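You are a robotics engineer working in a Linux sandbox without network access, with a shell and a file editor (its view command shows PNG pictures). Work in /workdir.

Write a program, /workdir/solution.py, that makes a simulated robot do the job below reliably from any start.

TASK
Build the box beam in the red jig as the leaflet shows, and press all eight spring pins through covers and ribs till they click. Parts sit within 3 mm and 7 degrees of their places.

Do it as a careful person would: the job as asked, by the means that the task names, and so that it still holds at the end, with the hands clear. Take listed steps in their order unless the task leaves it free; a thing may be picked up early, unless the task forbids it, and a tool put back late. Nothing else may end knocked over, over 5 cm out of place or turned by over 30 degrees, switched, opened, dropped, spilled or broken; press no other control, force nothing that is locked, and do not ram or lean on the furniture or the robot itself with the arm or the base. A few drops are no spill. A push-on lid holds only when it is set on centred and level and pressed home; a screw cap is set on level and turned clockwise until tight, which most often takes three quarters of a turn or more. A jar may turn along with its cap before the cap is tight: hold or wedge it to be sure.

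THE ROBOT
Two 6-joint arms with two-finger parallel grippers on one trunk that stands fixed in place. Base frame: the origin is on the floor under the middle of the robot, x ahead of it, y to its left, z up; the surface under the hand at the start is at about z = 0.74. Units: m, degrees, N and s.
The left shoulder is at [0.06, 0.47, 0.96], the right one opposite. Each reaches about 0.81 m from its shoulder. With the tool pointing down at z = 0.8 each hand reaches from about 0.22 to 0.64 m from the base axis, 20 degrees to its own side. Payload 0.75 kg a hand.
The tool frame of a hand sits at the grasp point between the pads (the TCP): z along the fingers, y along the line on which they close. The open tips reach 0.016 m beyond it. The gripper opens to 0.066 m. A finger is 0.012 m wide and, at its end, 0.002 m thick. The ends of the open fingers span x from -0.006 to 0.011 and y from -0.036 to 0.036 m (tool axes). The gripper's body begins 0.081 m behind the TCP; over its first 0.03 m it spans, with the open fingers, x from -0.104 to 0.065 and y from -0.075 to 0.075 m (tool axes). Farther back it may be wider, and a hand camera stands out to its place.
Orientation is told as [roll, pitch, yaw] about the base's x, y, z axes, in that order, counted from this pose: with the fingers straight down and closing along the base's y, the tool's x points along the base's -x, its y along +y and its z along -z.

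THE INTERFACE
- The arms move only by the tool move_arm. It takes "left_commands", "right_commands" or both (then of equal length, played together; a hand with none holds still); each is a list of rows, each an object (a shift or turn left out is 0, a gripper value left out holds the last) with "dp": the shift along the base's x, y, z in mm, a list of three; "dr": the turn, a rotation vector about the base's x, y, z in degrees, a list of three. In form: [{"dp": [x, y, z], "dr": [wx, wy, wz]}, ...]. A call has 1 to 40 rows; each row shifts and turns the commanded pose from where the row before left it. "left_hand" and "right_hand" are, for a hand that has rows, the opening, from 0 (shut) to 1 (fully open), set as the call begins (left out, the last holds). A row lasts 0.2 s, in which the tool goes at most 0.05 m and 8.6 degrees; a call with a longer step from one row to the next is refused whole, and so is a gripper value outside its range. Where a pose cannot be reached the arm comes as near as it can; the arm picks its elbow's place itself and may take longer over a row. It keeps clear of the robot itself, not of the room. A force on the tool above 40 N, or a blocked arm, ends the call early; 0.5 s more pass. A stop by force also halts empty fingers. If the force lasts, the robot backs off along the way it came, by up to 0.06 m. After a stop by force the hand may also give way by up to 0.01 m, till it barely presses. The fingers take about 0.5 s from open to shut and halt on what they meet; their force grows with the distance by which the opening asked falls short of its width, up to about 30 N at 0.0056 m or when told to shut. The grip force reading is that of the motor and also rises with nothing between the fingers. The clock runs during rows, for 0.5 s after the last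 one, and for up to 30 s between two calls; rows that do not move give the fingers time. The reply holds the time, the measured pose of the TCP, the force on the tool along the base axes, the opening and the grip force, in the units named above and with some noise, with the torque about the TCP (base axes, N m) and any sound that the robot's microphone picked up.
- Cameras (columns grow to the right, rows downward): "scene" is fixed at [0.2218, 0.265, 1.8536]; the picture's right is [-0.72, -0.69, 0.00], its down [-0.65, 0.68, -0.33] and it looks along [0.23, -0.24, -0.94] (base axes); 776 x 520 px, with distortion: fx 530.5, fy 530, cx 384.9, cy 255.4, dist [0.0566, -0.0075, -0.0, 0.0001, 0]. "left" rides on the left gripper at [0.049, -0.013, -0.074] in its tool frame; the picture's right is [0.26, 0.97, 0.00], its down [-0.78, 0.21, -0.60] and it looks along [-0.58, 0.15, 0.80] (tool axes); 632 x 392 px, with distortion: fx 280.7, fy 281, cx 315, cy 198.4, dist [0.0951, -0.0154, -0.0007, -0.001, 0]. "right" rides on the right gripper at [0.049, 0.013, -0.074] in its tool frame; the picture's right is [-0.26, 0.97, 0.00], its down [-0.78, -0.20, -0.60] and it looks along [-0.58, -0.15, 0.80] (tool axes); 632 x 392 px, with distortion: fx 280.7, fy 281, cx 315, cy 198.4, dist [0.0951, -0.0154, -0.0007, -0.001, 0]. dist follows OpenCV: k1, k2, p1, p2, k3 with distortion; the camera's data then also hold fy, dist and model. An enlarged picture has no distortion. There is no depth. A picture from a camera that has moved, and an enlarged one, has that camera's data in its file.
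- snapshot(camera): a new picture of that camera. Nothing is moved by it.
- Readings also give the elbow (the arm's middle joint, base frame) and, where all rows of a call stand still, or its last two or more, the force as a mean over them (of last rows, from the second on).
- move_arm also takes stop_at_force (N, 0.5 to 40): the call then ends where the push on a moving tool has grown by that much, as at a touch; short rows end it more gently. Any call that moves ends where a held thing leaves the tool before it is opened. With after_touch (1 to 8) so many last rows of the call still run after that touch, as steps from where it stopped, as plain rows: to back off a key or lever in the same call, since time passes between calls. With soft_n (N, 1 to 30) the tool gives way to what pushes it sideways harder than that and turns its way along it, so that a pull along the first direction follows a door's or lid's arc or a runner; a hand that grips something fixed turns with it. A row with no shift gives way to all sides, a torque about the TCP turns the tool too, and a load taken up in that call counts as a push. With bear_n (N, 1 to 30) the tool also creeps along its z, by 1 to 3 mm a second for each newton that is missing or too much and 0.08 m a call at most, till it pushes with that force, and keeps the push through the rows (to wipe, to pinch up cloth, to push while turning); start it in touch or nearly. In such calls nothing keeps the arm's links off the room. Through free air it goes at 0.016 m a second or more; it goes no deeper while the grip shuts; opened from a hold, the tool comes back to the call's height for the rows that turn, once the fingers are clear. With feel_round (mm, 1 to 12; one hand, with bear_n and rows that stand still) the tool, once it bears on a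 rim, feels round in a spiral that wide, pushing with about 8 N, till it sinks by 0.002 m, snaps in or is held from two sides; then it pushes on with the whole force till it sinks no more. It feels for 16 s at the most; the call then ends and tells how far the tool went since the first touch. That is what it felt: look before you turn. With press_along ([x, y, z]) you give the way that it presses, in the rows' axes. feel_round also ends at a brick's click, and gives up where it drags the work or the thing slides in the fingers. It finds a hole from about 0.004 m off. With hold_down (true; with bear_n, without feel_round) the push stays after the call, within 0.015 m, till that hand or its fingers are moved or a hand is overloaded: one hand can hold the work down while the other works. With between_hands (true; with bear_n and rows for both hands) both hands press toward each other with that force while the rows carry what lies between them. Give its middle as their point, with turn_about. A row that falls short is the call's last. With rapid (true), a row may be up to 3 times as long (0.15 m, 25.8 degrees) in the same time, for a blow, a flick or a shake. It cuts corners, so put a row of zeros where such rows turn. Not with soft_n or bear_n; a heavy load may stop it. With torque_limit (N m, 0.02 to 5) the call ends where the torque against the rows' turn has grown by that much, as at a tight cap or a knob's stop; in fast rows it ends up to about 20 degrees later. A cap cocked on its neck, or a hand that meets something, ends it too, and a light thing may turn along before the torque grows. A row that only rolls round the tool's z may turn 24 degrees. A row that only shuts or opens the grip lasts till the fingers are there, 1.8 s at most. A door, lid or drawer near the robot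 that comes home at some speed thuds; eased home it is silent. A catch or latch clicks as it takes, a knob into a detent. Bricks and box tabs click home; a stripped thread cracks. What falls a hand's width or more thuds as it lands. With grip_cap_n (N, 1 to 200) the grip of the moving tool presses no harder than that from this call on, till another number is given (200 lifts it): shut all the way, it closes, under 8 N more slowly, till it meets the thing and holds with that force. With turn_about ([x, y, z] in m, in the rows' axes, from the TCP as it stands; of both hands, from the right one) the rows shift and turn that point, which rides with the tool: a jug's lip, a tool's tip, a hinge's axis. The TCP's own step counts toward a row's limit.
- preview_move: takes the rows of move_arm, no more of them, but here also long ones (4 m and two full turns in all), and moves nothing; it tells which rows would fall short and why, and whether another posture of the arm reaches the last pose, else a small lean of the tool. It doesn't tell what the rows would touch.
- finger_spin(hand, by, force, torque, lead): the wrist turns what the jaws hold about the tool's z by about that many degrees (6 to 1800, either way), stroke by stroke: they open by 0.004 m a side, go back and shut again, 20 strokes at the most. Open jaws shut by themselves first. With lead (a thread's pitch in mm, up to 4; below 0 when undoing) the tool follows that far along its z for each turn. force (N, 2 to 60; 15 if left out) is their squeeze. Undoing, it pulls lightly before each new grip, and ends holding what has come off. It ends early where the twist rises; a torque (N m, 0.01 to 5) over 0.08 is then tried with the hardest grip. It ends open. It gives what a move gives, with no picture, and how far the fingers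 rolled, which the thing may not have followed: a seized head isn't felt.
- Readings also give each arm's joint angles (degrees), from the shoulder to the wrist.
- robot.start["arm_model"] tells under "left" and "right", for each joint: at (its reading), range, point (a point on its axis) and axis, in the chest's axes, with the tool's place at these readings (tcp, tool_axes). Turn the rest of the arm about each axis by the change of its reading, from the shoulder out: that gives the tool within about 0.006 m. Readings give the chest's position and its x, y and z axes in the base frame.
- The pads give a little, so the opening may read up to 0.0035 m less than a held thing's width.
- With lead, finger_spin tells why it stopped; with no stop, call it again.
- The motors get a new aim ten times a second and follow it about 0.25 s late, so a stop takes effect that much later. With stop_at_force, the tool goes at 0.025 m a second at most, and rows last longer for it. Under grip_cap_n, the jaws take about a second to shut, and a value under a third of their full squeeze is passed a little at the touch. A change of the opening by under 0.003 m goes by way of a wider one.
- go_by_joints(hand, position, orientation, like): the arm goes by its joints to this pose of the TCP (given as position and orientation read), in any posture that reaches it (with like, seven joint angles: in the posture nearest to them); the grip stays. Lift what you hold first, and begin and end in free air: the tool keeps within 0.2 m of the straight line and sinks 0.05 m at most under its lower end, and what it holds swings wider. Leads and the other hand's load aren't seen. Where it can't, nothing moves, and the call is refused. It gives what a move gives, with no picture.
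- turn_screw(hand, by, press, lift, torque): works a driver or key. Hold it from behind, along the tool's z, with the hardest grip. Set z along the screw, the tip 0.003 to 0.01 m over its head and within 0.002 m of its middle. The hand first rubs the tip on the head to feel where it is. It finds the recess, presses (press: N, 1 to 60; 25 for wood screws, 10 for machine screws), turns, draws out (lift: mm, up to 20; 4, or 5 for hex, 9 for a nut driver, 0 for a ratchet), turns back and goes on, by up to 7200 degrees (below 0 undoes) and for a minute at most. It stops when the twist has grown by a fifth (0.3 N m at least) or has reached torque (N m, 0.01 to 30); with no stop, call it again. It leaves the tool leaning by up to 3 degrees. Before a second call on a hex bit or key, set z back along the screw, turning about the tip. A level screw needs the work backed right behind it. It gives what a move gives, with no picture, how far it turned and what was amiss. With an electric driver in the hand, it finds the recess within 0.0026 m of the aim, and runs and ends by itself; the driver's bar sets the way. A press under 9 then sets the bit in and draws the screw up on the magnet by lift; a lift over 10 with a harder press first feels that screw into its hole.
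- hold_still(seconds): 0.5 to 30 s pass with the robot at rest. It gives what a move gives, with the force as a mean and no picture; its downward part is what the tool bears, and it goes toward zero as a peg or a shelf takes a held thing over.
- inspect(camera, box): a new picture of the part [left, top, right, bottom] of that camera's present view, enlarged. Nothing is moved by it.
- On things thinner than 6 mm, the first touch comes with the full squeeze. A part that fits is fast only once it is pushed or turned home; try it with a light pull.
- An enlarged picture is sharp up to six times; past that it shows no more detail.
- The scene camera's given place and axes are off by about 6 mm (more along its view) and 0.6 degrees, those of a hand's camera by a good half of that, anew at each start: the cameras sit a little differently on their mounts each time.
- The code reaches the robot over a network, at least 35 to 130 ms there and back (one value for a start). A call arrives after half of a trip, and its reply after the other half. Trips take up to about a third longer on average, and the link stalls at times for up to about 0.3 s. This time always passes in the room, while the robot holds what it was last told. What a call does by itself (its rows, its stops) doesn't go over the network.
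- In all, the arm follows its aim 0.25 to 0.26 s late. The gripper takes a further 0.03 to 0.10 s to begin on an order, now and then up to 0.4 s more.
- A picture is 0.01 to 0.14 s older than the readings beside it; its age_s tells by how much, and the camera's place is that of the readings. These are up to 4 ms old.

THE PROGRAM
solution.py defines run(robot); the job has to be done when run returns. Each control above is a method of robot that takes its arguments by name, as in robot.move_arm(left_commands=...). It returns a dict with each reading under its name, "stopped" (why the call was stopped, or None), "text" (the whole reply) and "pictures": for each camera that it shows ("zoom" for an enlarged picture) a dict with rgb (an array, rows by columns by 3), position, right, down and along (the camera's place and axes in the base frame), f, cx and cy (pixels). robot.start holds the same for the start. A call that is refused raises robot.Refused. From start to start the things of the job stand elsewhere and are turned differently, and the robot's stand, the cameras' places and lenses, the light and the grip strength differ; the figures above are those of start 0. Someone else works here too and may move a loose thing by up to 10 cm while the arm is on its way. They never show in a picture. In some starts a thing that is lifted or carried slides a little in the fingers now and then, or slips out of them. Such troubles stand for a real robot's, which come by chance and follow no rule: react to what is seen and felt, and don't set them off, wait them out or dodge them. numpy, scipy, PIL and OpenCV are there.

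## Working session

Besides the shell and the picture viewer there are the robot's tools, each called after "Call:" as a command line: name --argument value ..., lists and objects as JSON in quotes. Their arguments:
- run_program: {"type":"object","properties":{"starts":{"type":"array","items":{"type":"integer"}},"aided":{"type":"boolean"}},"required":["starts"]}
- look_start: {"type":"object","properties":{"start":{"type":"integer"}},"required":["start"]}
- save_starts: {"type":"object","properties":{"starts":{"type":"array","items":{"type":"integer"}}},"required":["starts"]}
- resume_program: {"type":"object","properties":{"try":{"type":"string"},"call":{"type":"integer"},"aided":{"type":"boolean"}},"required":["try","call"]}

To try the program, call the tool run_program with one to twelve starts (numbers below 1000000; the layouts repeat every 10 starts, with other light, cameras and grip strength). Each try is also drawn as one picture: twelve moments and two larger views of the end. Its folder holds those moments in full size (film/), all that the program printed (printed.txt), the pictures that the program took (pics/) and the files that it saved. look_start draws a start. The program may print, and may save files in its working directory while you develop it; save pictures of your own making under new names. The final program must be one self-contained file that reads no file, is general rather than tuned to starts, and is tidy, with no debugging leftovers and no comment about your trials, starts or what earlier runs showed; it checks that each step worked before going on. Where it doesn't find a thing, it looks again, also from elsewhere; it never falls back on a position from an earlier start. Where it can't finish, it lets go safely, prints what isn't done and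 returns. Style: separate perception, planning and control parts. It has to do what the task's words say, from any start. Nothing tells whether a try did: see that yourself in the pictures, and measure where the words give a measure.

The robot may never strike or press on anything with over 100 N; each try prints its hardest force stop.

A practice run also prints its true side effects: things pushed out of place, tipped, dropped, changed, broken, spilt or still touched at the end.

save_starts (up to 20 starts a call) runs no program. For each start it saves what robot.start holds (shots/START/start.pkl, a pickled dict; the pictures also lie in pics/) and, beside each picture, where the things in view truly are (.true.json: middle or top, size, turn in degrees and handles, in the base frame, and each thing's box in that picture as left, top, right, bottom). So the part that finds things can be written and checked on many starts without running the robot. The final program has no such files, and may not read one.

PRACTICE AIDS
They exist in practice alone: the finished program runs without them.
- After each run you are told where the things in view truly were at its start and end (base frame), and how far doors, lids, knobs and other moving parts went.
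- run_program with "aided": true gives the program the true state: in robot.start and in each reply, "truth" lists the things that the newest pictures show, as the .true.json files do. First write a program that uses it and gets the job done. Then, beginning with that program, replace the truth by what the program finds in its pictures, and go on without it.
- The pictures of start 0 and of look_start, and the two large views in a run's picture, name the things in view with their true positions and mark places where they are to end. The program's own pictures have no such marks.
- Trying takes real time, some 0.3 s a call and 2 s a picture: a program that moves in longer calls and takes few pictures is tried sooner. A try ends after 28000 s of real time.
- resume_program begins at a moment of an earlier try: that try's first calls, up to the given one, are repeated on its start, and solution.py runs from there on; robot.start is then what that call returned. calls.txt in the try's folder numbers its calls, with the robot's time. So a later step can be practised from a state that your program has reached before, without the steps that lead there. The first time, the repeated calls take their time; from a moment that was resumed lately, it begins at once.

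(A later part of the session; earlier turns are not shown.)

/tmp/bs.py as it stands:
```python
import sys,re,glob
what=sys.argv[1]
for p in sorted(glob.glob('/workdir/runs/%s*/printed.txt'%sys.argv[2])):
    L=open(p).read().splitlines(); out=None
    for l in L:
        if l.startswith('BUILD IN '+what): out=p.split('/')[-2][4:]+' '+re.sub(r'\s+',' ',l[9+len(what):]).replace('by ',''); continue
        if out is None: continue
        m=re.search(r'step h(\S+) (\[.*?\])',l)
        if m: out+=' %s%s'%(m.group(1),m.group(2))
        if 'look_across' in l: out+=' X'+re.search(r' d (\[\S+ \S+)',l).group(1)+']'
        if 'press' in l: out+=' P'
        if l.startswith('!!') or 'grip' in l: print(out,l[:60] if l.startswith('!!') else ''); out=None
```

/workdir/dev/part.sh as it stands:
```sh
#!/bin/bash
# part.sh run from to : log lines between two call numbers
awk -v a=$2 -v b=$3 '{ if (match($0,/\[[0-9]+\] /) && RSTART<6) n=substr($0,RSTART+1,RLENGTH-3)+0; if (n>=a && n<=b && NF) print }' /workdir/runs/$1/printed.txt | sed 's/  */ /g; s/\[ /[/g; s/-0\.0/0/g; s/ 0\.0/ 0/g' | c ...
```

```bash
cd /workdir; grep " set #" runs/038_start22/printed.txt | sed 's/.* d /d /' | head -11; dev/part.sh 038_start22 433 500 170 | grep 'seen_pl\|step h[0-9] \|step h10\|step h[24]' | cut -c1-150; python3 /tmp/bs.py cover 03[68] | sed 's/45\[.* 18\[/18[/' | cut -c1-200
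```

```text
d [0.0 -0.1 -0.5 -0.0 0.0 0.0] TRUE[-0.5 5.5 -0.5]
d [0.0 0.2 -0.3 -0.1 -0.2 -0.1] TRUE[-0.7 5.7 -0.3]
d [0.1 0.5 -0.5 0.1 -0.1 0.1] TRUE[-0.9 5.9 -0.5]
d [0.0 -0.2 -0.1 0.1 -0.1 -0.1] TRUE[-0.3 5.3 -0.1]
d [0.0 0.1 -0.4 -0.0 -0.0 -0.0] TRUE[0.0 5.6 -0.4]
d [0.2 -0.3 -0.2 -0.3 0.3 -0.5] TRUE[-0.8 5.4 -0.2]
d [0.1 0.0 -0.5 -0.1 0.0 -0.0] TRUE[-0.3 5.6 -0.5]
d [0.2 -0.0 -0.0 0.2 0.2 -0.1] TRUE[0.5 5.3 -0.0]
d [-0.4 0.2 -0.4 0.1 -0.2 0.0] TRUE[-0.3 5.7 0.1]
d [-0.6 -0.5 -0.4 0.2 -0.6 -0.0] TRUE[0.1 6.0 0.1]
 [435] seen_place 0.77/0.77 n16 d [0.9 0 0.2 0 0 0]
 [438] seen_place 0.55/0.52 n308 d [0.4 -0.9 0.6 0 0 0]
 [443] step h45 [-1.1 0.7 45.1] rot 0.5
 [444] step h41 [0.2 1.1 42.3] rot 0.4
 [445] seen_place 0.75/0.52 n54 d [0.9 0 0.6 0 0 0]
 [447] step h28 [0.3 -0.8 28.1] rot 2.1
 [448] step h26 [0.5 -0.9 27.1] rot 2.4
 [451] seen_place 0.73/0.55 n114 d [0.6 -0.4 0.1 0 -0.1 0]
 [452] step h10 [-1.1 -0.3 9.5] rot 0.4
 [453] step h6 [1.5 0.3 8.1] rot 1.4
 [457] seen_place 0.77/0.77 n16 d [0.9 0 0.2 0 0 0]
 [459] step h45 [-0.2 -0.3 43.5] rot 0.1
 [460] step h41 [0.1 -0.8 40.1] rot 0.1
 [461] seen_place 0.77/0.74 n61 d [0.5 0 0.5 0 -0.1 0]
 [463] step h28 [0.0 -0.5 27.4] rot 0.3
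 [464] step h26 [-0.8 -0.9 24.7] rot 0.3
 [467] seen_place 0.71/0.53 n114 d [0.5 -1.1 0.5 0 -0.1 -0.1]
 [468] step h10 [-0.2 0.4 10.5] rot 0.5
 [469] step h6 [1.6 1.1 8.0] rot 1.8
 [473] seen_place 0.77/0.77 n16 d [1.0 0 0.2 0 0 0]
 [476] seen_place 0.54/0.49 n301 d [0.4 -0.7 0.8 -0.1 0 0]
 [481] step h45 [0.1 -0.5 44.6] rot 0.4
 [482] step h41 [0.6 -0.3 41.4] rot 0.4
 [483] seen_place 0.78/0.75 n56 d [0.4 0.1 0.6 0 0 0]
 [485] step h28 [-0.7 -0.2 27.5] rot 0.8
 [486] step h26 [-1.5 -1.7 24.3] rot 0.5
 [489] seen_place 0.70/0.49 n120 d [0.5 -1.1 0.9 0 -0.1 -0.1]
 [490] step h10 [0.2 0.3 10.4] rot 0.4
 [491] step h6 [0 0.2 5.7] rot 1.4
 [492] step h4 [3.4 0.2 5.0] rot 0.9
 [493] step h2 [3.5 0.1 5.2] rot 1.2
 [496] seen_place 0.69/0.48 n215 d [0.5 -0.5 0.2 0.1 -0.1 0]
 [498] seen_place 0.61/0.45 n394 d [0.2 0.3 -0.5 0 -0.2 0.1]
start11  [64. 0. 40.] left t25H bend 53 18[0.1 0.9 17.3] 10[1.0 0.7 10.6] 6[-0.1 0.6 5.2] 4[2.9 0.4 5.2] 2[1.6 0.6 2.8] 
start11  [-64. 0. 40.] right t47L bend 63 18[1.1 -0.2 17.9] 10[0.7 0.1 10.2] 6[0.1 0.4 5.2] 4[2.5 -0.3 6.6] 2[2.6 -0.0 4.3] 
start16  [64. 0. 40.] left t24L bend 55 18[1.2 0.9 20.6] 10[-0.1 0.5 10.4] 6[0.7 -0.2 7.0] 4[2.1 1.3 5.4] 2[1.8 1.3 4.7] 
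start16  [-64. 0. 40.] left t42L bend 41 18[0.0 -1.1 16.1] 10[-0.8 0.3 9.1] 6[-1.0 0.2 6.0] 4[1.0 0.4 3.5] 2[1.3 0.2 3.2] 
start18  [64. 0. 40.] left t47L bend 49 18[1.3 0.3 16.0] 10[-0.9 1.3 8.7] 6[0.0 0.3 5.4] 4[1.9 1.0 5.1] 2[2.4 0.4 4.6] 
start18  [64. 0. 40.] left t42H bend 47 X[-0.1 -0.7] 18[0.7 0.0 15.7] 10[0.2 0.2 10.0] 6[-1.5 0.3 3.8] 4[2.4 1.1 4.5] 2[2.5 0.9 4.4] 
start18  [-64. 0. 40.] right t31H bend 35 18[1.2 0.3 20.5] 10[0.3 0.9 10.4] 6[0.3 0.2 5.9] 4[2.3 -0.4 4.2] 2[2.4 -0.4 4.4] 
start22  [64. 0. 40.] right t47L bend 43 18[-2.0 -0.3 18.5] 10[-1.8 0.7 9.5] 6[-1.8 1.0 5.8] 4[2.5 0.4 4.5] 2[2.3 0.0 5.5] 
start22  [-64. 0. 40.] right t25H bend 61 X[0.2 1.1] 18[0.4 -0.4 18.6] 10[-1.1 -0.3 9.5] 6[1.5 0.3 8.1] !! [453] the cover doesn't get past the near wall, 8 mm shor
start22  [-64. 0. 40.] right t26H bend 62 18[-0.0 -0.2 18.1] 10[-0.2 0.4 10.5] 6[1.6 1.1 8.0] !! [469] the cover doesn't get past the near wall, 8 mm shor
start22  [-64. 0. 40.] right t26H bend 62 X[0.6 0.5] 18[-1.2 -0.6 17.5] 10[0.2 0.3 10.4] 6[-0.0 0.2 5.7] 4[3.4 0.2 5.0] 2[3.5 0.1 5.2] 
start27  [64. 0. 40.] right t47L bend 33 18[1.4 0.1 20.2] 10[0.2 0.4 9.9] 6[0.3 0.5 6.4] 4[2.9 -0.5 4.4] 2[3.0 -0.4 4.8] 
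start27  [-64. 0. 40.] right t32H bend 54 18[-0.3 -0.7 17.4] 10[0.9 -0.5 10.7] 6[0.6 0.1 6.9] 4[3.1 -0.9 5.9] 2[2.9 -0.9 4.3] 
```

```bash
cd /workdir; wc -l src/*; cat src/a_geometry.py src/b_shapes.py
```

```text
   212 src/a_geometry.py
   169 src/b_shapes.py
   285 src/c1_fitting.py
   159 src/c2_survey.py
   190 src/d_kinematics.py
   600 src/e_planning.py
   242 src/f_arm.py
   239 src/g_cell.py
   316 src/h_skills.py
   154 src/i_job.py
  2566 total
"""Builds the box beam in the red jig: channel, ribs, baffles, covers and spring pins.

Lengths are millimetres and angles degrees unless a name says otherwise. A pose is a 4 x 4 matrix.
The file has four parts: geometry, perception, planning and control; the job itself comes last.
"""
import functools
import itertools
import re

import cv2
import numpy as np
from scipy.spatial import ConvexHull
from scipy.spatial.transform import Rotation

cv2.setNumThreads(1)

# ======================================================================================
# GEOMETRY: poses and the shapes of the things
# ======================================================================================

X, Y, Z = np.eye(3)
TABLE = 740.0
POINTING_DOWN = np.diag([-1.0, 1.0, -1.0])


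def unit(v):
    return np.asarray(v, float) / max(np.linalg.norm(v), 1e-12)


def turn(vector):
    """Rotation matrix of a rotation vector in degrees."""
    return cv2.Rodrigues(np.radians(np.asarray(vector, float)))[0]


def turn_of(rotation):
    return Rotation.from_matrix(rotation[:3, :3]).as_rotvec(degrees=True)


def pose(place=(0, 0, 0), rotation=None):
    out = np.eye(4)
    out[:3, 3] = place
    if rotation is not None:
        out[:3, :3] = rotation
    return out


def level_pose(place, yaw):
    return pose(place, turn(yaw * Z))


def inverse(a):
    return pose(-a[:3, :3].T @ a[:3, 3], a[:3, :3].T)


def carry(a, points):
    return np.asarray(points, float) @ a[:3, :3].T + a[:3, 3]


def shifted(a, by):
    return pose(a[:3, 3] + by, a[:3, :3])


def nudged(a, step):
    """Pose a, shifted by step[:3] and turned about its own origin by step[3:], both in outer axes."""
    return pose(a[:3, 3] + step[:3], turn(step[3:]) @ a[:3, :3])


def gap(a, b):
    """The step that nudges pose a onto pose b."""
    return np.r_[b[:3, 3] - a[:3, 3], turn_of(b[:3, :3] @ a[:3, :3].T)]


def yaw_of(a):
    return np.degrees(np.arctan2(a[1, 0], a[0, 0]))


def angle_between(u, v):
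    return np.degrees(np.arccos(np.clip(unit(u) @ unit(v), -1, 1)))


class Shape:
    """A rigid thing: the edges that a camera can see, and convex solids that hide and collide."""

    def __init__(self):
        self.edges = np.zeros((0, 2, 3))
        self.solids = []
        self._planes = self._ridges = None

    @staticmethod
    def lift(outline, axis, at):
        return np.insert(np.asarray(outline, float), axis, at, axis=1)

    def line(self, points, closed=False):
        points = np.asarray(points, float)
        pairs = np.stack([points, np.roll(points, -1, 0)], 1)
        self.edges = np.concatenate([self.edges, pairs if closed else pairs[:-1]])

    def solid(self, outline, axis, low, high):
        self.solids.append(np.vstack([self.lift(outline, axis, low), self.lift(outline, axis, high)]))

    def prism(self, outline, axis, low, high, convex=True):
        """The outline, drawn in the two other axes, pulled along the given axis."""
        near, far = self.lift(outline, axis, low), self.lift(outline, axis, high)
        self.line(near, True)
        self.line(far, True)
        self.edges = np.concatenate([self.edges, np.stack([near, far], 1)])
        if convex:
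            self.solid(outline, axis, low, high)

    def ring(self, middle, radius, axis, at):
        angles = np.arange(16) * np.pi / 8
        self.line(self.lift(np.asarray(middle) + radius * np.c_[np.cos(angles), np.sin(angles)], axis, at), True)

    def planes(self):
        """For each solid the planes of its faces, padded to one length: (solids, faces, 4)."""
        if self._planes is None:
            faces = [np.unique(ConvexHull(s).equations.round(5), axis=0) for s in self.solids]
            most = max(len(f) for f in faces)
            self._planes = np.array([np.vstack([f, f[:1].repeat(most - len(f), 0)]) for f in faces], np.float32)
        return self._planes

    def corners(self):
        return np.vstack(self.solids)

    def ridges(self):
        """Points along the edges of the solids."""
        if self._ridges is None:
            points = []
            for solid in self.solids:
                hull = ConvexHull(solid)
                for face, others, plane in zip(hull.simplices, hull.neighbors, hull.equations):
                    for k in np.flatnonzero(hull.equations[others, :3] @ plane[:3] < 0.999):
                        a, b = solid[np.sort(np.delete(face, k))]
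                        length = np.linalg.norm(b - a)
                        points.append(np.linspace(a, b, int(length / (2.5 if length < 190 else 6)) + 2))
            points = np.vstack(points)
            self._ridges = points[np.unique(np.rint(points / 1.2), axis=0, return_index=True)[1]]
        return self._ridges

    def edges_from(self, eye):
        return self.edges

    def heights(self, at, places):
        """How high the solids reach over places on the table, given the shape's pose."""
        planes = self.planes().astype(float)
        normals = planes[..., :3] @ at[:3, :3].T
        level = normals[..., :2] @ (places - at[:2, 3]).T + planes[..., 3:]
        crossing = -level / np.where(np.abs(normals[..., 2:]) < 1e-4, 1e-4, normals[..., 2:])
        tops = np.where(normals[..., 2:] > -1e-4, crossing, np.inf).min(1)
        bottoms = np.where(normals[..., 2:] <= -1e-4, crossing, -np.inf).max(1)
        return np.where(tops > bottoms, tops + at[2, 3], TABLE).max(0)

    def hides(self, points, eye, margin):
        """Which points lie behind the solids, grown by margin, as seen from eye (all in own axes)."""
        planes = self.planes()
        at_point = planes[..., :3] @ points.T.astype(np.float32) + (planes[..., 3:] - np.float32(margin))
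        at_eye = planes[..., :3] @ eye.astype(np.float32)[:, None] + (planes[..., 3:] - np.float32(margin))
        slope = at_point - at_eye
        crossing = at_point / np.where(np.abs(slope) < 1e-6, np.float32(-1e-6), slope)
        enter = np.where(slope >= 1e-6, crossing, 0).max(1)
        leave = np.where(slope < 1e-6, crossing, 1).min(1)
        return (np.maximum(enter, 0) < np.minimum(leave, 1)).any(0)


class TurnedShape(Shape):
    """A thing turned about its z axis from a profile of (height, radius); its outline moves with the eye."""

    def __init__(self, profile, rims):
        super().__init__()
        self.profile = np.array(profile, float)
        angles = np.arange(12) * np.pi / 6
        circle = np.c_[np.cos(angles), np.sin(angles)]
        for low, high in zip(self.profile, self.profile[1:]):
            if high[0] > low[0]:
                self.solids.append(np.vstack([self.lift(circle * r, 2, z) for z, r in (low, high)]))
        for height, radius in self.profile[list(rims)]:
            self.ring((0, 0), radius, 2, height)

    def edges_from(self, eye):
        reach, bearing = np.hypot(eye[0], eye[1]), np.arctan2(eye[1], eye[0])
        sides = []
        for (z0, r0), (z1, r1) in zip(self.profile, self.profile[1:]):
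            if z1 > z0:
                cosine = (r0 + (r1 - r0) / (z1 - z0) * (eye[2] - z0)) / max(reach, 1e-6)
                for sign in (1, -1):
                    a = bearing + sign * np.arccos(np.clip(cosine, -1, 1))
                    sides.append([[r0 * np.cos(a), r0 * np.sin(a), z0], [r1 * np.cos(a), r1 * np.sin(a), z1]])
        return np.concatenate([self.edges, sides])


def joined(parts):
    """One shape made of several, each a (shape, pose)."""
    whole = Shape()
    whole.edges = np.concatenate([carry(at, shape.edges) for shape, at in parts])
    whole.solids = [carry(at, solid) for shape, at in parts for solid in shape.solids]
    return whole


def rectangle(u0, u1, v0, v1):
    return [(u0, v0), (u1, v0), (u1, v1), (u0, v1)]


def mirrored(half):
    """A whole outline from its half with positive first coordinates."""
    return list(half) + [(-u, v) for u, v in reversed(half)]


def box_shape(low, high):
    shape = Shape()
    shape.prism(rectangle(low[0], high[0], low[1], high[1]), 2, low[2], high[2])
    return shape



RIB_NOTCHES, BAFFLE_NOTCHES = (-103, -25, 25, 103), (-128, 0, 128)
COVER_HOLES = [(x, y) for x in (-30, 30) for y in (-16.5, 16.5)]
RACK_SLOTS = [pose((x, 0, 6)) for x in (-40, 0, 40)]
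CHANNEL_PLAY = np.array([0.6, 0.6, 0, 0, 0, 0.25])
PIN_SHOULDER, PIN_COLLAR, PIN_LENGTH = 12.8, 38.5, 45.0


def channel_shape():
    shape, crest = Shape(), [(-135, 46)]
    for n in sorted(RIB_NOTCHES + BAFFLE_NOTCHES):
        crest += [(n - 3.4, 46), (n - 1.4, 43), (n - 1.4, 31), (n + 1.4, 31), (n + 1.4, 43), (n + 3.4, 46)]
    crest += [(135, 46)]
    teeth = [(-135, 31), (-135, 43)] + crest + [(135, 43), (135, 31)]
    for side in (1, -1):
        for y, foot in ((27, 0), (25, 2)):
            shape.line(shape.lift([(-135, foot)] + crest + [(135, foot)], 1, side * y), True)
            shape.line([(side * 135, -y, foot), (side * 135, y, foot)])
        for x, z in crest:
            shape.line([(x, side * 27, z), (x, side * 25, z)])
        shape.solid(rectangle(-135, 135, 0, 31), 1, side * 27, side * 25)
        for first in range(0, len(teeth), 6):
            shape.solid(teeth[first:first + 6], 1, side * 27, side * 25)
    shape.solid(rectangle(-135, 135, -27, 27), 2, 0, 2)
    return shape


def web_shape(back, front, height):
    """The plate with two ears that ribs and baffles have in common."""
    shape, lower = Shape(), [(22.5, 0), (24.6, 2.6), (24.6, 29.5)]
    shape.prism(mirrored(lower + [(30, 29.5), (30, height)]), 0, back, front, convex=False)
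    shape.solid(mirrored(lower), 0, back, front)
    shape.solid(rectangle(-30, 30, 29.5, height), 0, back, front)
    for x in (back, front):
        shape.ring((0, 18), 8.1, 0, x)
    return shape


def rib_shape():
    shape = web_shape(-9, -7, 38)
    shape.prism(rectangle(-7, 9, -24.55, 24.55), 2, 36, 38)
    shape.prism(rectangle(-7, 9, -22.5, 22.5), 2, 0, 1.6)
    for y in (-16.5, 16.5):
        shape.ring((1, y), 2.6, 2, 38)
    return shape


def baffle_shape():
    shape = web_shape(-1, 1, 66)
    for x in (-1, 1):
        shape.ring((0, 57), 3.35, 0, x)
    return shape


def cover_shape():
    shape = Shape()
    shape.prism(mirrored([(5.5, 15), (5.5, 0), (24.5, 0), (24.5, 2), (7.5, 2), (7.5, 17)]), 0, -62.5, 62.5, convex=False)
    shape.solid(rectangle(-7.5, 7.5, 15, 17), 0, -62.5, 62.5)
    for side in (1, -1):
        shape.solid(rectangle(side * 5.5, side * 24.5, 0, 2), 0, -62.5, 62.5)
        shape.solid(rectangle(side * 5.5, side * 7.5, 0, 17), 0, -62.5, 62.5)
    for hole in COVER_HOLES:
        shape.ring(hole, 2.85, 2, 2)
    return shape


def pin_shape():
    return TurnedShape([(0, 0.7), (3.8, 2.1), (PIN_SHOULDER, 2.1), (PIN_SHOULDER, 6), (35.4, 6), (35.4, 7),
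                        (PIN_COLLAR, 7), (PIN_COLLAR, 3.5), (PIN_LENGTH, 3.5)], rims=[0, 2, 3, 5, 6, 7, 8])


def jig_shape():
    shape = box_shape((-164.7, -54.75, 0.3), (164.7, 54.75, 9.1))
    shape.line(shape.lift(rectangle(-45.4, 45.4, 35.7, 50.2), 2, 10.1), True)
    for end in (1, -1):
        shape.prism([(end * x, z) for x, z in ((135.6, 10), (149, 10), (149, 22.25), (138.45, 22.25), (135.6, 17.4))],
                    1, -26.95, 26.95)
        for side in (1, -1):
            shape.prism([(side * y, z) for y, z in ((27.55, 10), (43, 10), (43, 22.25), (30.4, 22.25), (27.55, 17.4))],
                        0, end * 105.1, end * 125)
            shape.ring((end * 155, side * 45), 3.5, 2, 10.2)
    return shape


def stand_shape(half_length, half_width, height, bolt, holes=()):
    """A plain block bolted to the table: the baffles' rack, or the pins' stand."""
    shape = box_shape((-half_length, -half_width, 0), (half_length, half_width, height))
    for signs in itertools.product((1, -1), repeat=2):
        shape.ring(np.multiply(signs, bolt), 3.4, 2, height + 0.5)
        for hole in holes:
            shape.ring(np.multiply(signs, hole), 2.6, 2, height)
    return shape


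def fingers_shape(width):
    """The fingers as their own camera sees them, in the tool's frame."""
    shape, half = Shape(), width / 2 - 0.1
    for side in (1, -1):
        tip = np.array([(7.5, half, 16), (7.5, half + 1.5, 16), (-2.5, half + 1.5, 16), (-2.5, half, 16)]) * [1, side, 1]
        root = np.array([(18, half + 3.7, -34), (18.5, half + 20.6, -34),
                         (-19, half + 20.6, -34), (-19, half + 4.5, -34)]) * [1, side, 1]
        shape.line(tip, True)
        for a, b in zip(tip, root):
            shape.line([a, a + 0.8 * (b - a)])
        shape.solids.append(np.vstack([tip, root]))
        shape.solids.append(np.vstack([root, [(x, side * (half + y), -64) for x in (-27, 27) for y in (5, 25)],
                                       [(27, side * (half + y), -45) for y in (5, 22)]]))
    return shape


def leaflet_shape():
    """The leaflet's stand, from the middle of its lower edge; it leans back along x."""
    shape = Shape()
    shape.line([(152, -211, 264), (0, -211, 0), (0, 211, 0), (152, 211, 264)])
    shape.solid([(0, 0), (152, 264), (190, 0)], 1, -211, 211)
    return shape


class Kind:
    """A sort of thing. Its rests are the ways it can lie on the table, its twins the turns that leave it alike.

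    Its clarity is the least share of its edges that a picture of it shows.
    """

    def __init__(self, name, shape, colour, count=1, weight=0.0, rests=(np.eye(4),), two_fold=True):
        self.name, self.shape, self.colour, self.count, self.weight = name, shape, colour, count, weight
        self.twins = [np.eye(4)] + [level_pose((0, 0, 0), 180)] * two_fold
        self.rests = []
        for rest in rests:
            corners = carry(rest, shape.corners())
            self.rests.append(shifted(rest, -np.r_[(corners.min(0) + corners.max(0))[:2] / 2, corners[:, 2].min()]))
        self.centre = (shape.corners().min(0) + shape.corners().max(0)) / 2
        self.clarity = 0.33 if isinstance(shape, TurnedShape) else 0.4

    def middle(self, at):
        return carry(at, self.centre)

    def tidy(self, at):
        """A pin looks alike however it is rolled; it is given the roll that keeps its y axis level."""
        if not isinstance(self.shape, TurnedShape) or abs(at[2, 2]) > 0.98:
            return at
        level = unit(np.cross(Z, at[:3, 2]))
        return pose(at[:3, 3], np.c_[np.cross(level, at[:3, 2]), level, at[:3, 2]])

    def agree(self, one, other):
        """Whether two poses are the same but for the play that a part has in its place."""
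        corners = self.shape.corners() * ([0, 0, 1] if isinstance(self.shape, TurnedShape) else 1)
        return bool((np.abs(carry(one, corners) - carry(other, corners)) < [3.5, 3.5, 2.0]).all())

    def overlap(self, one, other):
        """Whether two poses are too near each other to belong to two things."""
        return np.linalg.norm(self.middle(one) - self.middle(other)) < 0.8 * np.ptp(self.shape.corners(), axis=0).min() + 1


def tipped(axis, *angles):
    return [pose(rotation=turn(angle * axis)) for angle in angles]


JIG = Kind("jig", jig_shape(), "red", 1, two_fold=False)
LEAFLET = Kind("leaflet", leaflet_shape(), "white", 1, two_fold=False)
RACK = Kind("rack", stand_shape(65.2, 20.2, 21.3, (56, 12)), "plain", 1)
PIN_STAND = Kind("pin stand", stand_shape(78, 40.2, 16, (75, 37), [(18, 20), (54, 20)]), "white", 1)
CHANNEL = Kind("channel", channel_shape(), "plain", 1, 5.8)
RIB = Kind("rib", rib_shape(), "gold", 4, 0.5, tipped(Y, 0, -90, 90, 180), two_fold=False)
BAFFLE = Kind("baffle", baffle_shape(), "dark", 3, 0.5, tipped(Y, 90))
FULL_RACK = Kind("full rack", joined([(RACK.shape, np.eye(4))] + [(BAFFLE.shape, slot) for slot in RACK_SLOTS]), "plain", 1)
COVER = Kind("cover", cover_shape(), "blue", 2, 1.5, tipped(X, 0, 180, 138.6))
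PIN = Kind("pin", pin_shape(), "orange", 8, 0.2, tipped(Y, 87.5), two_fold=False)
```

```bash
cd /workdir; cat src/e_planning.py | head -420
```

```text
# ======================================================================================
# PLANNING: room for the hand, grasps, and ways from a part's place to its goal
# ======================================================================================

FULL_OPENING, EMPTY_WIDTH = 66.0, 0.45
PLATFORM = box_shape((-200, -620, 700), (190, 620, 835))
FREE_HEIGHT = TABLE + 100
HOVER = 35.0


@functools.lru_cache(maxsize=None)
def hand_shape(opening, side):
    """The room that a hand takes, in the tool's frame; all but the fingers have some to spare."""
    shape, half = Shape(), opening / 2
    sections = [(16, -3, 8, 0, 2.2), (-34, -19, 19, 3, 21), (-45, -22, 27, 3, 23), (-76, -27, 27, 3, 26)]
    for sign in (1, -1):
        rings = [[(x, sign * (half + y), z) for x, y in rectangle(*sides)] for z, *sides in sections]
        shape.solids += [np.vstack(rings[:2]), np.vstack(rings[1:])]
    camera = -13 if side == "left" else 13
    for low, high in (((-32, -78, -110), (27, 78, -73)), ((-118, -28, -143), (-55, 28, -87)),
                      ((20, camera - 17, -100), (68, camera + 17, -66)), ((-58, -36, -235), (40, 36, -106))):
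        shape.solid(rectangle(low[0], high[0], low[1], high[1]), 2, low[2], high[2])
    return shape


def hand_on_table(opening, side, tool):
    """The hand's shape, and the tool's pose lifted as far as the table would lift it."""
    hand = hand_shape(opening, side)
    return hand, shifted(tool, max(TABLE - carry(tool, hand.corners())[:, 2].min(), 0) * Z)


def depth_in(planes, points):
    """The least distance of the points from the convex solids; below zero inside."""
    if not len(planes) or not len(points):
        return np.inf
    return float((planes[..., :3] @ points.T.astype(np.float32) + planes[..., 3:]).max(1).min())


class Room:
    """What a hand may run into above the table: some shapes, each a (shape, pose)."""

    def __init__(self, things):
        self.things = [(shape, at, inverse(at), carry(at, shape.corners())) for shape, at in things]
        self.low = np.array([corners.min(0) for *_, corners in self.things]).reshape(-1, 3)
        self.high = np.array([corners.max(0) for *_, corners in self.things]).reshape(-1, 3)

    def clearance(self, shape, at, enough=8.0):
        """How far a shape stays from everything, up to enough."""
        solids = [carry(at, solid) for solid in shape.solids]
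        corners, back = np.vstack(solids), inverse(at)
        low, high = (np.array([extreme(solid, 0) for solid in solids]) for extreme in (np.min, np.max))
        meets = ((low[:, None] < self.high + enough) & (high[:, None] > self.low - enough)).all(2)
        least = enough
        for index in np.flatnonzero(meets.any(0)):
            other, there, from_there, _ = self.things[index]
            least = min(least, depth_in(other.planes(), carry(from_there, corners)),
                        depth_in(shape.planes()[meets[:, index]], carry(back @ there, other.ridges())))
        return least


def raised(model, tool, points, height):
    """The tool lifted till these points of it are at that height, and drawn in as far as the reach asks."""
    tool = shifted(tool, max(height - carry(tool, points)[:, 2].min(), 0) * Z)
    inward = -model.outward(tool)
    for _ in range(40):
        if model.joints(tool)[2] > model.linkage.crook + 19:
            break
        tool = shifted(tool, 4 * inward)
    return tool


def stand_off(model, tool, carried, room, back=40.0):
    """The tool drawn back along its fingers, and lifted till all that it carries is clear: a place to look from."""
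    tool = shifted(tool, -back * tool[:3, 2])
    for _ in range(20):
        tool = raised(model, shifted(tool, 5 * Z), np.zeros((1, 3)), 0)
        if all(room.clearance(shape, tool @ at, 15) >= 15 for shape, at in carried):
            break
    return tool


def straight(model, start, end, near):
    steps = int(np.linalg.norm(gap(start, end)) / 30) + 1
    return [model.joints(nudged(start, gap(start, end) * k / steps), near) for k in range(1, steps + 1)]


def plan_path(model, q, goal, carried, room):
    """Joint angles that lead to the goal: straight if it is near, else over the things. Carried: the (shape, pose) on the tool."""
    points = np.vstack([carry(at, shape.corners()) for shape, at in carried])
    start, end = model.tool(q), model.joints(goal)
    if np.linalg.norm(gap(start, goal)) < 100 and np.abs(end - q).max() < 30:
        path = straight(model, start, goal, q)
        if all(room.clearance(shape, model.tool(step) @ at, 12) >= 12 for step in path for shape, at in carried):
            return path
    trials = []
    for height, draw in itertools.product((0, 30, 70, 130), (0, 60, 140)):
        ups = [raised(model, tool, points, FREE_HEIGHT + height) for tool in (start, goal)]
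        ins = [shifted(up, draw * unit((model.linkage.shoulder - up[:3, 3]) * [1, 1, 0])) for up in ups]
        first, last = model.joints(ins[0], q), model.joints(ins[1], end)
        between = [model.tool(step) for step in np.linspace(first, last, int(np.abs(last - first).max() / 12) + 3)]
        least = min(min(carry(tool, points)[:, 2].min() - FREE_HEIGHT + 20 for tool in between),
                    min(room.clearance(shape, tool @ at, 25) - 15 for tool in between[1:-1] for shape, at in carried))
        path = straight(model, start, ups[0], q) + [first, last, model.joints(ups[1], end)]
        trials.append((least, path + straight(model, ups[1], goal, end)))
        if least > 9:
            break
    return max(trials, key=lambda trial: trial[0])[1]


def paced(path, top=38.0, gain=9.0):
    """Samples of a path of joint angles, one a row, that gather speed gently and slow down for corners; then a rest."""
    legs = np.diff(path, axis=0) * [10, 10, 9, 5, 5, 5]
    lengths = np.linalg.norm(legs, axis=1) + 1e-6
    marks, real = np.r_[0, np.cumsum(lengths)], np.flatnonzero(lengths > 0.5)
    bends = np.linalg.norm(np.diff(legs[real] / lengths[real, None], axis=0), axis=1)
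    corners, limits = np.r_[0, marks[real[1:]], marks[-1]], gain / np.r_[2, np.maximum(bends, gain / top), 2]
    along, speed = [0.0], 0.0
    while along[-1] < marks[-1]:
        speed = min(top, speed + gain, np.sqrt(limits ** 2 + 2 * gain * np.abs(corners - along[-1] - speed / 2)).min())
        along.append(along[-1] + speed)
    along = np.r_[along[1:], along[-1]] * marks[-1] / along[-1]
    return np.column_stack([np.interp(along, marks, angles) for angles in path.T])


def viewpoint(model, target, distance, tilt, swing, roll, high=0.0):
    """A tool pose whose camera faces the target, or has it high in its picture, over the fingers.

    The tool tilts away from the shoulder, is swung aside, and is rolled.
    """
    away = target - model.linkage.shoulder
    rotation = about_z(np.degrees(np.arctan2(away[1], away[0])) + swing) @ about_y(-tilt) @ POINTING_DOWN @ about_z(roll)
    camera = pose(rotation=rotation) @ inverse(model.fingers)
    tool = pose(target - distance * unit(camera[:3, 2] - high * camera[:3, 1]) - camera[:3, 3], rotation)
    return raised(model, tool, hand_shape(FULL_OPENING, model.side).corners(), FREE_HEIGHT)


def best_view(model, target, distances, room, dislike):
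    """The easiest free tool pose whose camera faces the target. Dislike gives a cost for the direction of the sight."""
    choices = []
    for distance, tilt, swing, roll in itertools.product(distances, range(0, 76, 15), range(-40, 41, 20), (-150, 150, 0)):
        tool = viewpoint(model, target, distance, tilt, swing, roll, 0.3)
        camera = tool @ inverse(model.fingers)
        sight = target - camera[:3, 3]
        if angle_between(sight, camera[:3, 2] - 0.3 * camera[:3, 1]) < 12 and sight[2] < -0.3 * distance:
            cost = model.strain(model.joints(tool)) + np.linalg.norm(sight) / 200 + dislike(unit(sight))
            choices.append((cost, len(choices), tool))
    hand = hand_shape(FULL_OPENING, model.side)
    return next((tool for cost, _, tool in sorted(choices) if cost < 9 and room.clearance(hand, tool, 40) >= 40), None)


class Grasp:
    """A pinch of a part: the tool's pose in the part's frame, the pinched point and the width between the pads.

    A grasp that isn't fine only serves to move the part to another place on the table.
    """

    def __init__(self, tool, point, width, cost=0.0, fine=True):
        self.tool, self.point, self.width, self.cost, self.fine = tool, np.array(point, float), width, cost, fine

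    def matches(self, width):
        return max(self.width - 4, EMPTY_WIDTH) < width < self.width + 3


TILTS = (0, 15, -15, 25, -25, 32, -32, 37, -37, 42, -42, 47, -47, 52, -52, 58, -58)


def fan(points, closing, up, width, floor, fine=True, tilts=TILTS):
    """Pinches at some (point, cost), from above and tilted about the closing line, with the camera on either side.

    The fingers pass the point as far as they can while their lowest corner sinks no more than floor below it.
    """
    grasps = []
    for (point, cost), tilt, flip in itertools.product(points, tilts, (1, -1)):
        toward, slope = -turn(tilt * closing) @ up, np.radians(abs(tilt))
        across = np.cross(flip * closing, toward)
        depth = min((floor - 5.5 * np.sin(slope)) / np.cos(slope), 8.0)
        tool = pose(point + (depth - 16) * toward - 2.5 * across, np.c_[across, flip * closing, toward])
        grasps.append(Grasp(tool, point, width, cost, fine))
    return grasps


def side_on(grasps):
    """Adds a cost to those pinches in which the hand's camera would look along the part's z axis."""
    for grasp in grasps:
        grasp.cost += 1.5 * unit(carry(grasp.tool, (49, 0, -74)) - grasp.point)[2] ** 4
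    return grasps


GRASPS = {
    CHANNEL: fan([((x, 0, 30), (x / 10) ** 2) for x in (0, 10, -10, 18, -18)], Y, Z, 54, 12),
    RIB: fan([((0, y, 34), (y / 14) ** 2) for y in (0, 8, -8, 15, -15)], X, Z, 18, 9),
    BAFFLE: fan([((0, y, z), (y / 25) ** 2 + (z < 55) * 0.2) for y in (0, 10, -10, 19, -19) for z in (57, 46)], X, Z, 2, 8),
    COVER: fan([((x, 0, 11), (x / 28) ** 2) for x in (0, 15, -15, 30, -30, 45, -45)], Y, Z, 15, 7),
    PIN: side_on(fan([((0, 0, 29), 0), ((0, 0, 32), 0.5), ((0, 0, 23), 0.3)], Y, -X, 12, 5.4)),
}
ROUGH_GRASPS = {
    RIB: fan([((-8, 0, 34), 3)], Y, Z, 60, 9, False)
    + fan([((2, 0, 37), 1)], Y, X, 49, 7.5, False)
    + fan([((-8, 0, 16), 1)], Y, -X, 49, 9, False)
    + fan([((-8, 0, 12), 2)], Y, -Z, 49, 8, False)
    + fan([((0, y, 4), abs(y) / 10) for y in (0, 12, -12)], X, -Z, 18, 9, False)
    + [grasp for up in (X, -X) for grasp in fan([((0, y, 19), 1) for y in (0, 12, -12)], Z, up, 38, 7.5, False)],
    BAFFLE: [grasp for up in (X, -X) for grasp in fan([((0, 0, 18), 1)], Y, up, 49, 1.5, False, TILTS[:5])]
    + fan([((0, y, 8), 1) for y in (0, 12, -12)], X, -Z, 2, 8, False)
    + [grasp for side in (1, -1) for grasp in fan([((0, 20 * side, z), 1) for z in (15, 35, 55)], X, side * Y, 2, 8, False)],
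    COVER: fan([((x, 0, 1), 1 + (x / 28) ** 2) for x in (0, 15, -15, 30, -30)], Y, -Z, 49, 8, False),
    PIN: fan([((0, 0, 38), 2)], Y, -X, 14, 5.4, False) + fan([((0, 0, 16), 2)], Y, -X, 12, 5.4, False),
}
SPARES = (20, 12, 7)


def both_ways(*angles):
    return [0] + [sign * angle for angle in angles for sign in (1, -1)]


TWISTS = {
    RIB: [(skew, 0) for skew in both_ways(15, 30)],
    COVER: [(skew, 0) for skew in both_ways(12, 24, 36, 46)],
    PIN: [(skew, roll) for roll in both_ways(14, 26, 36) for skew in both_ways(12, 24, 36, 48, 58) if abs(skew) < 30 or not roll],
}


class Reach:
    """What each grasp of a part costs one arm at each of some poses. Crowding is looked into only when asked.

    With twists there is one pose, and the hand comes skewed about the upright and rolled about the part's z axis
    by each of these pairs of angles; the closing fingers then turn the part square.
    """

    def __init__(self, model, kind, grasps, poses, room, spares, rise=HOVER, twists=((0, 0),), held=False):
        self.model, self.kind, self.grasps, self.room, self.spares, self.held = model, kind, grasps, room, spares, held
        self.poses, self.twists = np.repeat(poses, len(twists), 0), np.tile(twists, (len(poses), 1))
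        self.tools = self.poses[:, None] @ np.array([grasp.tool for grasp in grasps])
        pivots = carry(poses[0], [grasp.point for grasp in grasps])
        for place in np.flatnonzero(self.twists.any(1)):
            rotation = about_z(self.twists[place, 0]) @ turn(self.twists[place, 1] * poses[0][:3, 2])
            self.tools[place, :, :3] = rotation @ self.tools[place, :, :3]
            self.tools[place, :, :3, 3] += pivots - pivots @ rotation.T
        lifted = self.tools.copy()
        lifted[..., 2, 3] += rise
        self.cost = (model.strain(model.joints(self.tools)) + model.strain(model.joints(lifted))) / 2
        self.cost += ((self.twists != 0) + (self.twists / [24, 15]) ** 2).sum(1, keepdims=True)
        self.cost[(np.abs(self.twists[:, :1]) > 15) & [grasp.width > 30 for grasp in grasps]] = np.inf
        self.cost += (np.maximum(np.degrees(np.arccos(-self.tools[..., 2, 2].clip(-1, 1))) - 52, 0) / 8) ** 2
        floor = TABLE - 2 - 3 * held - np.abs(self.twists[:, 1:]) / 25
        for width in {grasp.width for grasp in grasps}:
            lowest = (self.tools[..., 2, :3] @ hand_shape(width, model.side).corners().T).min(-1) + self.tools[..., 2, 3]
            self.cost[(lowest < floor) & [grasp.width == width for grasp in grasps]] = np.inf
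        self.own, self.fine = np.array([grasp.cost for grasp in grasps]), np.array([grasp.fine for grasp in grasps])
        self.openings = {}

    def check(self, place, index):
        """Adds the cost of crowding and picks the opening; tells whether that had been done before."""
        if (place, index) in self.openings:
            return True
        own, tool, choices = Room([(self.kind.shape, self.poses[place])] * (not self.held)), self.tools[place, index], []
        width, skewed, side = self.grasps[index].width, self.twists[place, 0] != 0, self.model.side
        for rank, spare in enumerate((18, 26, 38, 54) if skewed else self.spares):
            opening = min(width + spare, FULL_OPENING)
            (hand, landed), least = hand_on_table(opening, side, tool), 5.0
            for above in (shifted(landed, rise * Z) for rise in (0, 10, 24)):
                least = min(least, self.room.clearance(hand, above, 5.0))
                if least < 0.2 or own.clearance(hand, above, 3.0) < (1.7 if skewed else 0.8):
                    break
            else:
                shutting = (self.room.clearance(*hand_on_table(part, side, tool), 1) for part in np.arange(opening - 8, width, -8))
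                if landed[2, 3] < tool[2, 3] + 9 and all(clearance > 0 for clearance in shutting):
                    choices.append((0.3 * rank + ((5 - least) / 3) ** 2, opening))
                    if least >= 5:
                        break
        if choices and skewed:
            squared = tool @ inverse(self.grasps[index].tool)
            choices = choices if self.room.clearance(self.kind.shape, squared, 1.0) > 0 else []
        crowding, self.openings[place, index] = min(choices, default=(np.inf, None))
        self.cost[place, index] += crowding
        return False

    def check_best(self, index):
        return self.check(self.cost[:, index].argmin(), index)

    def easiest(self, limit=np.inf):
        """The cheapest grasp that has room, and its cost; that is infinite if none stays under the limit."""
        while True:
            total = self.cost.min(0) + self.own
            index = total.argmin()
            if not total[index] < limit:
                return index, np.inf
            if self.check_best(index):
                return index, total[index]


def takings(models, kind, at, room, failures=0, twisted=True):
    """For each arm, the ways to take a part up from where it lies. Each failure brings other ways to the fore."""
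    grasps = GRASPS[kind] + ROUGH_GRASPS.get(kind, [])
    grasps = [grasp for grasp in grasps if at[2, :3] @ grasp.tool[:3, 2] < -0.35] or grasps
    twists = TWISTS[kind] if twisted and kind in TWISTS else [(0, 0)]
    sources = [Reach(model, kind, grasps, [at], room, SPARES, twists=twists) for model in models]
    for source in sources * (failures > 1):
        source.cost += 3 * np.random.default_rng(failures).random(len(source.grasps))
    for source in sources * (kind is CHANNEL):
        loads = [source.model.linkage.loads(q, kind.weight)[1] for q in source.model.joints(source.tools[0])]
        source.cost += (np.maximum(np.array(loads) + 0.6 - SHOULDER_STRENGTH, 0) / 0.6) ** 2
    return sources


def taking_cost(models, kind, at, room, limit=np.inf):
    return min(source.easiest(limit)[1] for source in takings(models, kind, at, room))


class Move:
    """One carry of a part: who takes it and how, and where it goes: to its goal, onto the table, or to the other hand."""

    def __init__(self, cost, source, index, destination, final=False, taker=None):
        place, grasp = source.cost[:, index].argmin(), source.grasps[index]
        self.cost, self.side = cost, source.model.side
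        self.twist, self.taking_cost = source.twists[place], source.cost[place, index]
        self.grasp = Grasp(grasp.tool, grasp.point, grasp.width, fine=grasp.fine and abs(self.twist[1]) < 20)
        self.approach = inverse(source.poses[place]) @ source.tools[place, index]
        self.opening, self.destination, self.final, self.taker = source.openings[place, index], destination, final, taker

    def rank(self):
        return self.cost - 2.5 * self.final

    def still_fits(self, model, kind, at, room):
        """Whether the grasp is about as good with the part in this pose; the opening is picked anew."""
        reach = Reach(model, kind, [self.grasp], [at], room, SPARES, twists=[self.twist])
        reach.check(0, 0)
        self.opening = reach.openings[0, 0]
        return reach.cost[0, 0] < self.taking_cost + 2.5


def direct_move(source, goal):
    """Takes the part to its goal in the grasp in which it is picked up; the goal has the source's grasps."""
    while True:
        twists = source.twists[source.cost.argmin(0)]
        total = source.cost.min(0) + goal.cost.min(0) + source.own + 3 * twists.any(1)
        total[~source.fine | (np.abs(twists[:, 1]) > 20)] = np.inf
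        index = total.argmin()
        if not np.isfinite(total[index]):
            return None
        if source.check_best(index) and goal.check_best(index):
            return Move(total[index], source, index, goal.poses[goal.cost[:, index].argmin()], final=True)


def staged_move(source, put, take, goal, spot_costs, limit):
    """Sets the part down where an arm can take it again in a grasp that suits the goal."""
    while True:
        first, second = source.cost.min(0) + source.own / 2 + put.cost, take.cost + goal.cost.min(0) + goal.own
        total = first.min(1) + second.min(1) + spot_costs
        spot = total.argmin()
        if not total[spot] < limit:
            return None
        one, two = first[spot].argmin(), second[spot].argmin()
        if source.check_best(one) and goal.check_best(two) and put.check(spot, one) and take.check(spot, two):
            return Move(total[spot], source, one, put.poses[spot])


def handed_move(source, give, take, goal, spot_costs, limit):
    """Holds the part out so that the other hand can take it in a grasp that suits the goal.

    From a rough grasp any fine one is a gain, even if it doesn't suit the goal.
    """
    meeting = np.full((len(give.grasps), len(take.grasps)), np.inf)
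    for giving, taking in zip(give.cost + spot_costs[:, None], take.cost):
        meeting = np.minimum(meeting, giving[:, None] + taking)
    meeting[give.tools[0, :, :3, 2] @ take.tools[0, :, :3, 2].T > 0.3] = np.inf
    tried, detour = set(), np.where(source.fine, np.inf, 8)[:, None]
    while True:
        total = meeting + (source.cost.min(0) + source.own / 2)[:, None] + np.minimum(goal.cost.min(0), detour) + goal.own
        one, two = np.unravel_index(total.argmin(), total.shape)
        if not total[one, two] < limit:
            return None
        if not (source.check_best(one) and goal.check_best(two)):
            continue
        spot = (give.cost[:, one] + take.cost[:, two] + spot_costs).argmin()
        opening = min(take.grasps[two].width + 16, FULL_OPENING)
        if (one, two) in tried:
            taking = Reach(take.model, take.kind, [take.grasps[two]], [take.poses[spot]], take.room, (16,))
            taking.openings[0, 0] = opening
            return Move(total[one, two], source, one, give.poses[spot], taker=Move(0, taking, 0, None))
        giver = Room([(hand_shape(min(give.grasps[one].width + 16, FULL_OPENING), give.model.side), give.tools[spot, one])])
        hand, tool = hand_shape(opening, take.model.side), take.tools[spot, two]
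        least = 12
        for by in (0 * Z, -20 * tool[:3, 2], -45 * tool[:3, 2], 20 * give.tools[spot, one, :3, 2], 12 * Z, -12 * Z):
            least = min(least, giver.clearance(hand, shifted(tool, by), 12)) if least > 4 else 0
        meeting[one, two] += ((12 - least) / 6) ** 2 if least > 4 else np.inf
        tried.add((one, two))


def meeting_spots(kind):
    """Poses in which a part can be held out between the arms, and a cost for not being upright."""
    ups = [up for up in itertools.product((0, 1, -1), repeat=3) if any(up)]
    leans = [turn(unit(np.cross(up, Z) + 1e-6 * X) * angle_between(up, Z)) for up in ups]
    spots = [shifted(pose(rotation=about_z(yaw) @ lean) @ pose(-kind.centre), (x, y, 920))
             for lean in leans for yaw in range(0, 360, 30) for x, y in ((340, 0), (400, 50), (400, -50))]
    return spots, np.array([0.7 * (spot[2, 2] < 0.9) + 3 * (kind is not BAFFLE) for spot in spots])


def pressing_move(models, at, room):
    """The best pinch of a standing pin's plunger in which the fingers' lowest corners bear on its collar."""
    collar, grasps, moves = PIN_COLLAR * Z, [], []
    for grasp in fan([(collar, 0)], Y, Z, 7, 0)[2:]:
        corner = min(([x, 0, 16] for x in (-2.5, 7.5)), key=lambda corner: grasp.tool[2, :3] @ corner)
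        tool = shifted(grasp.tool, collar - carry(grasp.tool, corner))
        grasps.append(Grasp(tool, collar, 7, (angle_between(tool[:3, 2], -Z) / 40) ** 2))
    for model in models:
        reach = Reach(model, PIN, grasps, [at @ level_pose((0, 0, 0), yaw) for yaw in range(0, 180, 12)], room, (14, 9), 15, held=True)
        index, cost = reach.easiest()
        if np.isfinite(cost):
            moves.append(Move(cost, reach, index, at))
            moves[-1].approach = inverse(at) @ reach.tools[reach.cost[:, index].argmin(), index]
    return min(moves, key=Move.rank, default=None)


class Push:
    """A push with shut fingers: the tool's pose at its beginning, its way, and where the part should end.

    Its cost includes that of taking the part afterwards.
```

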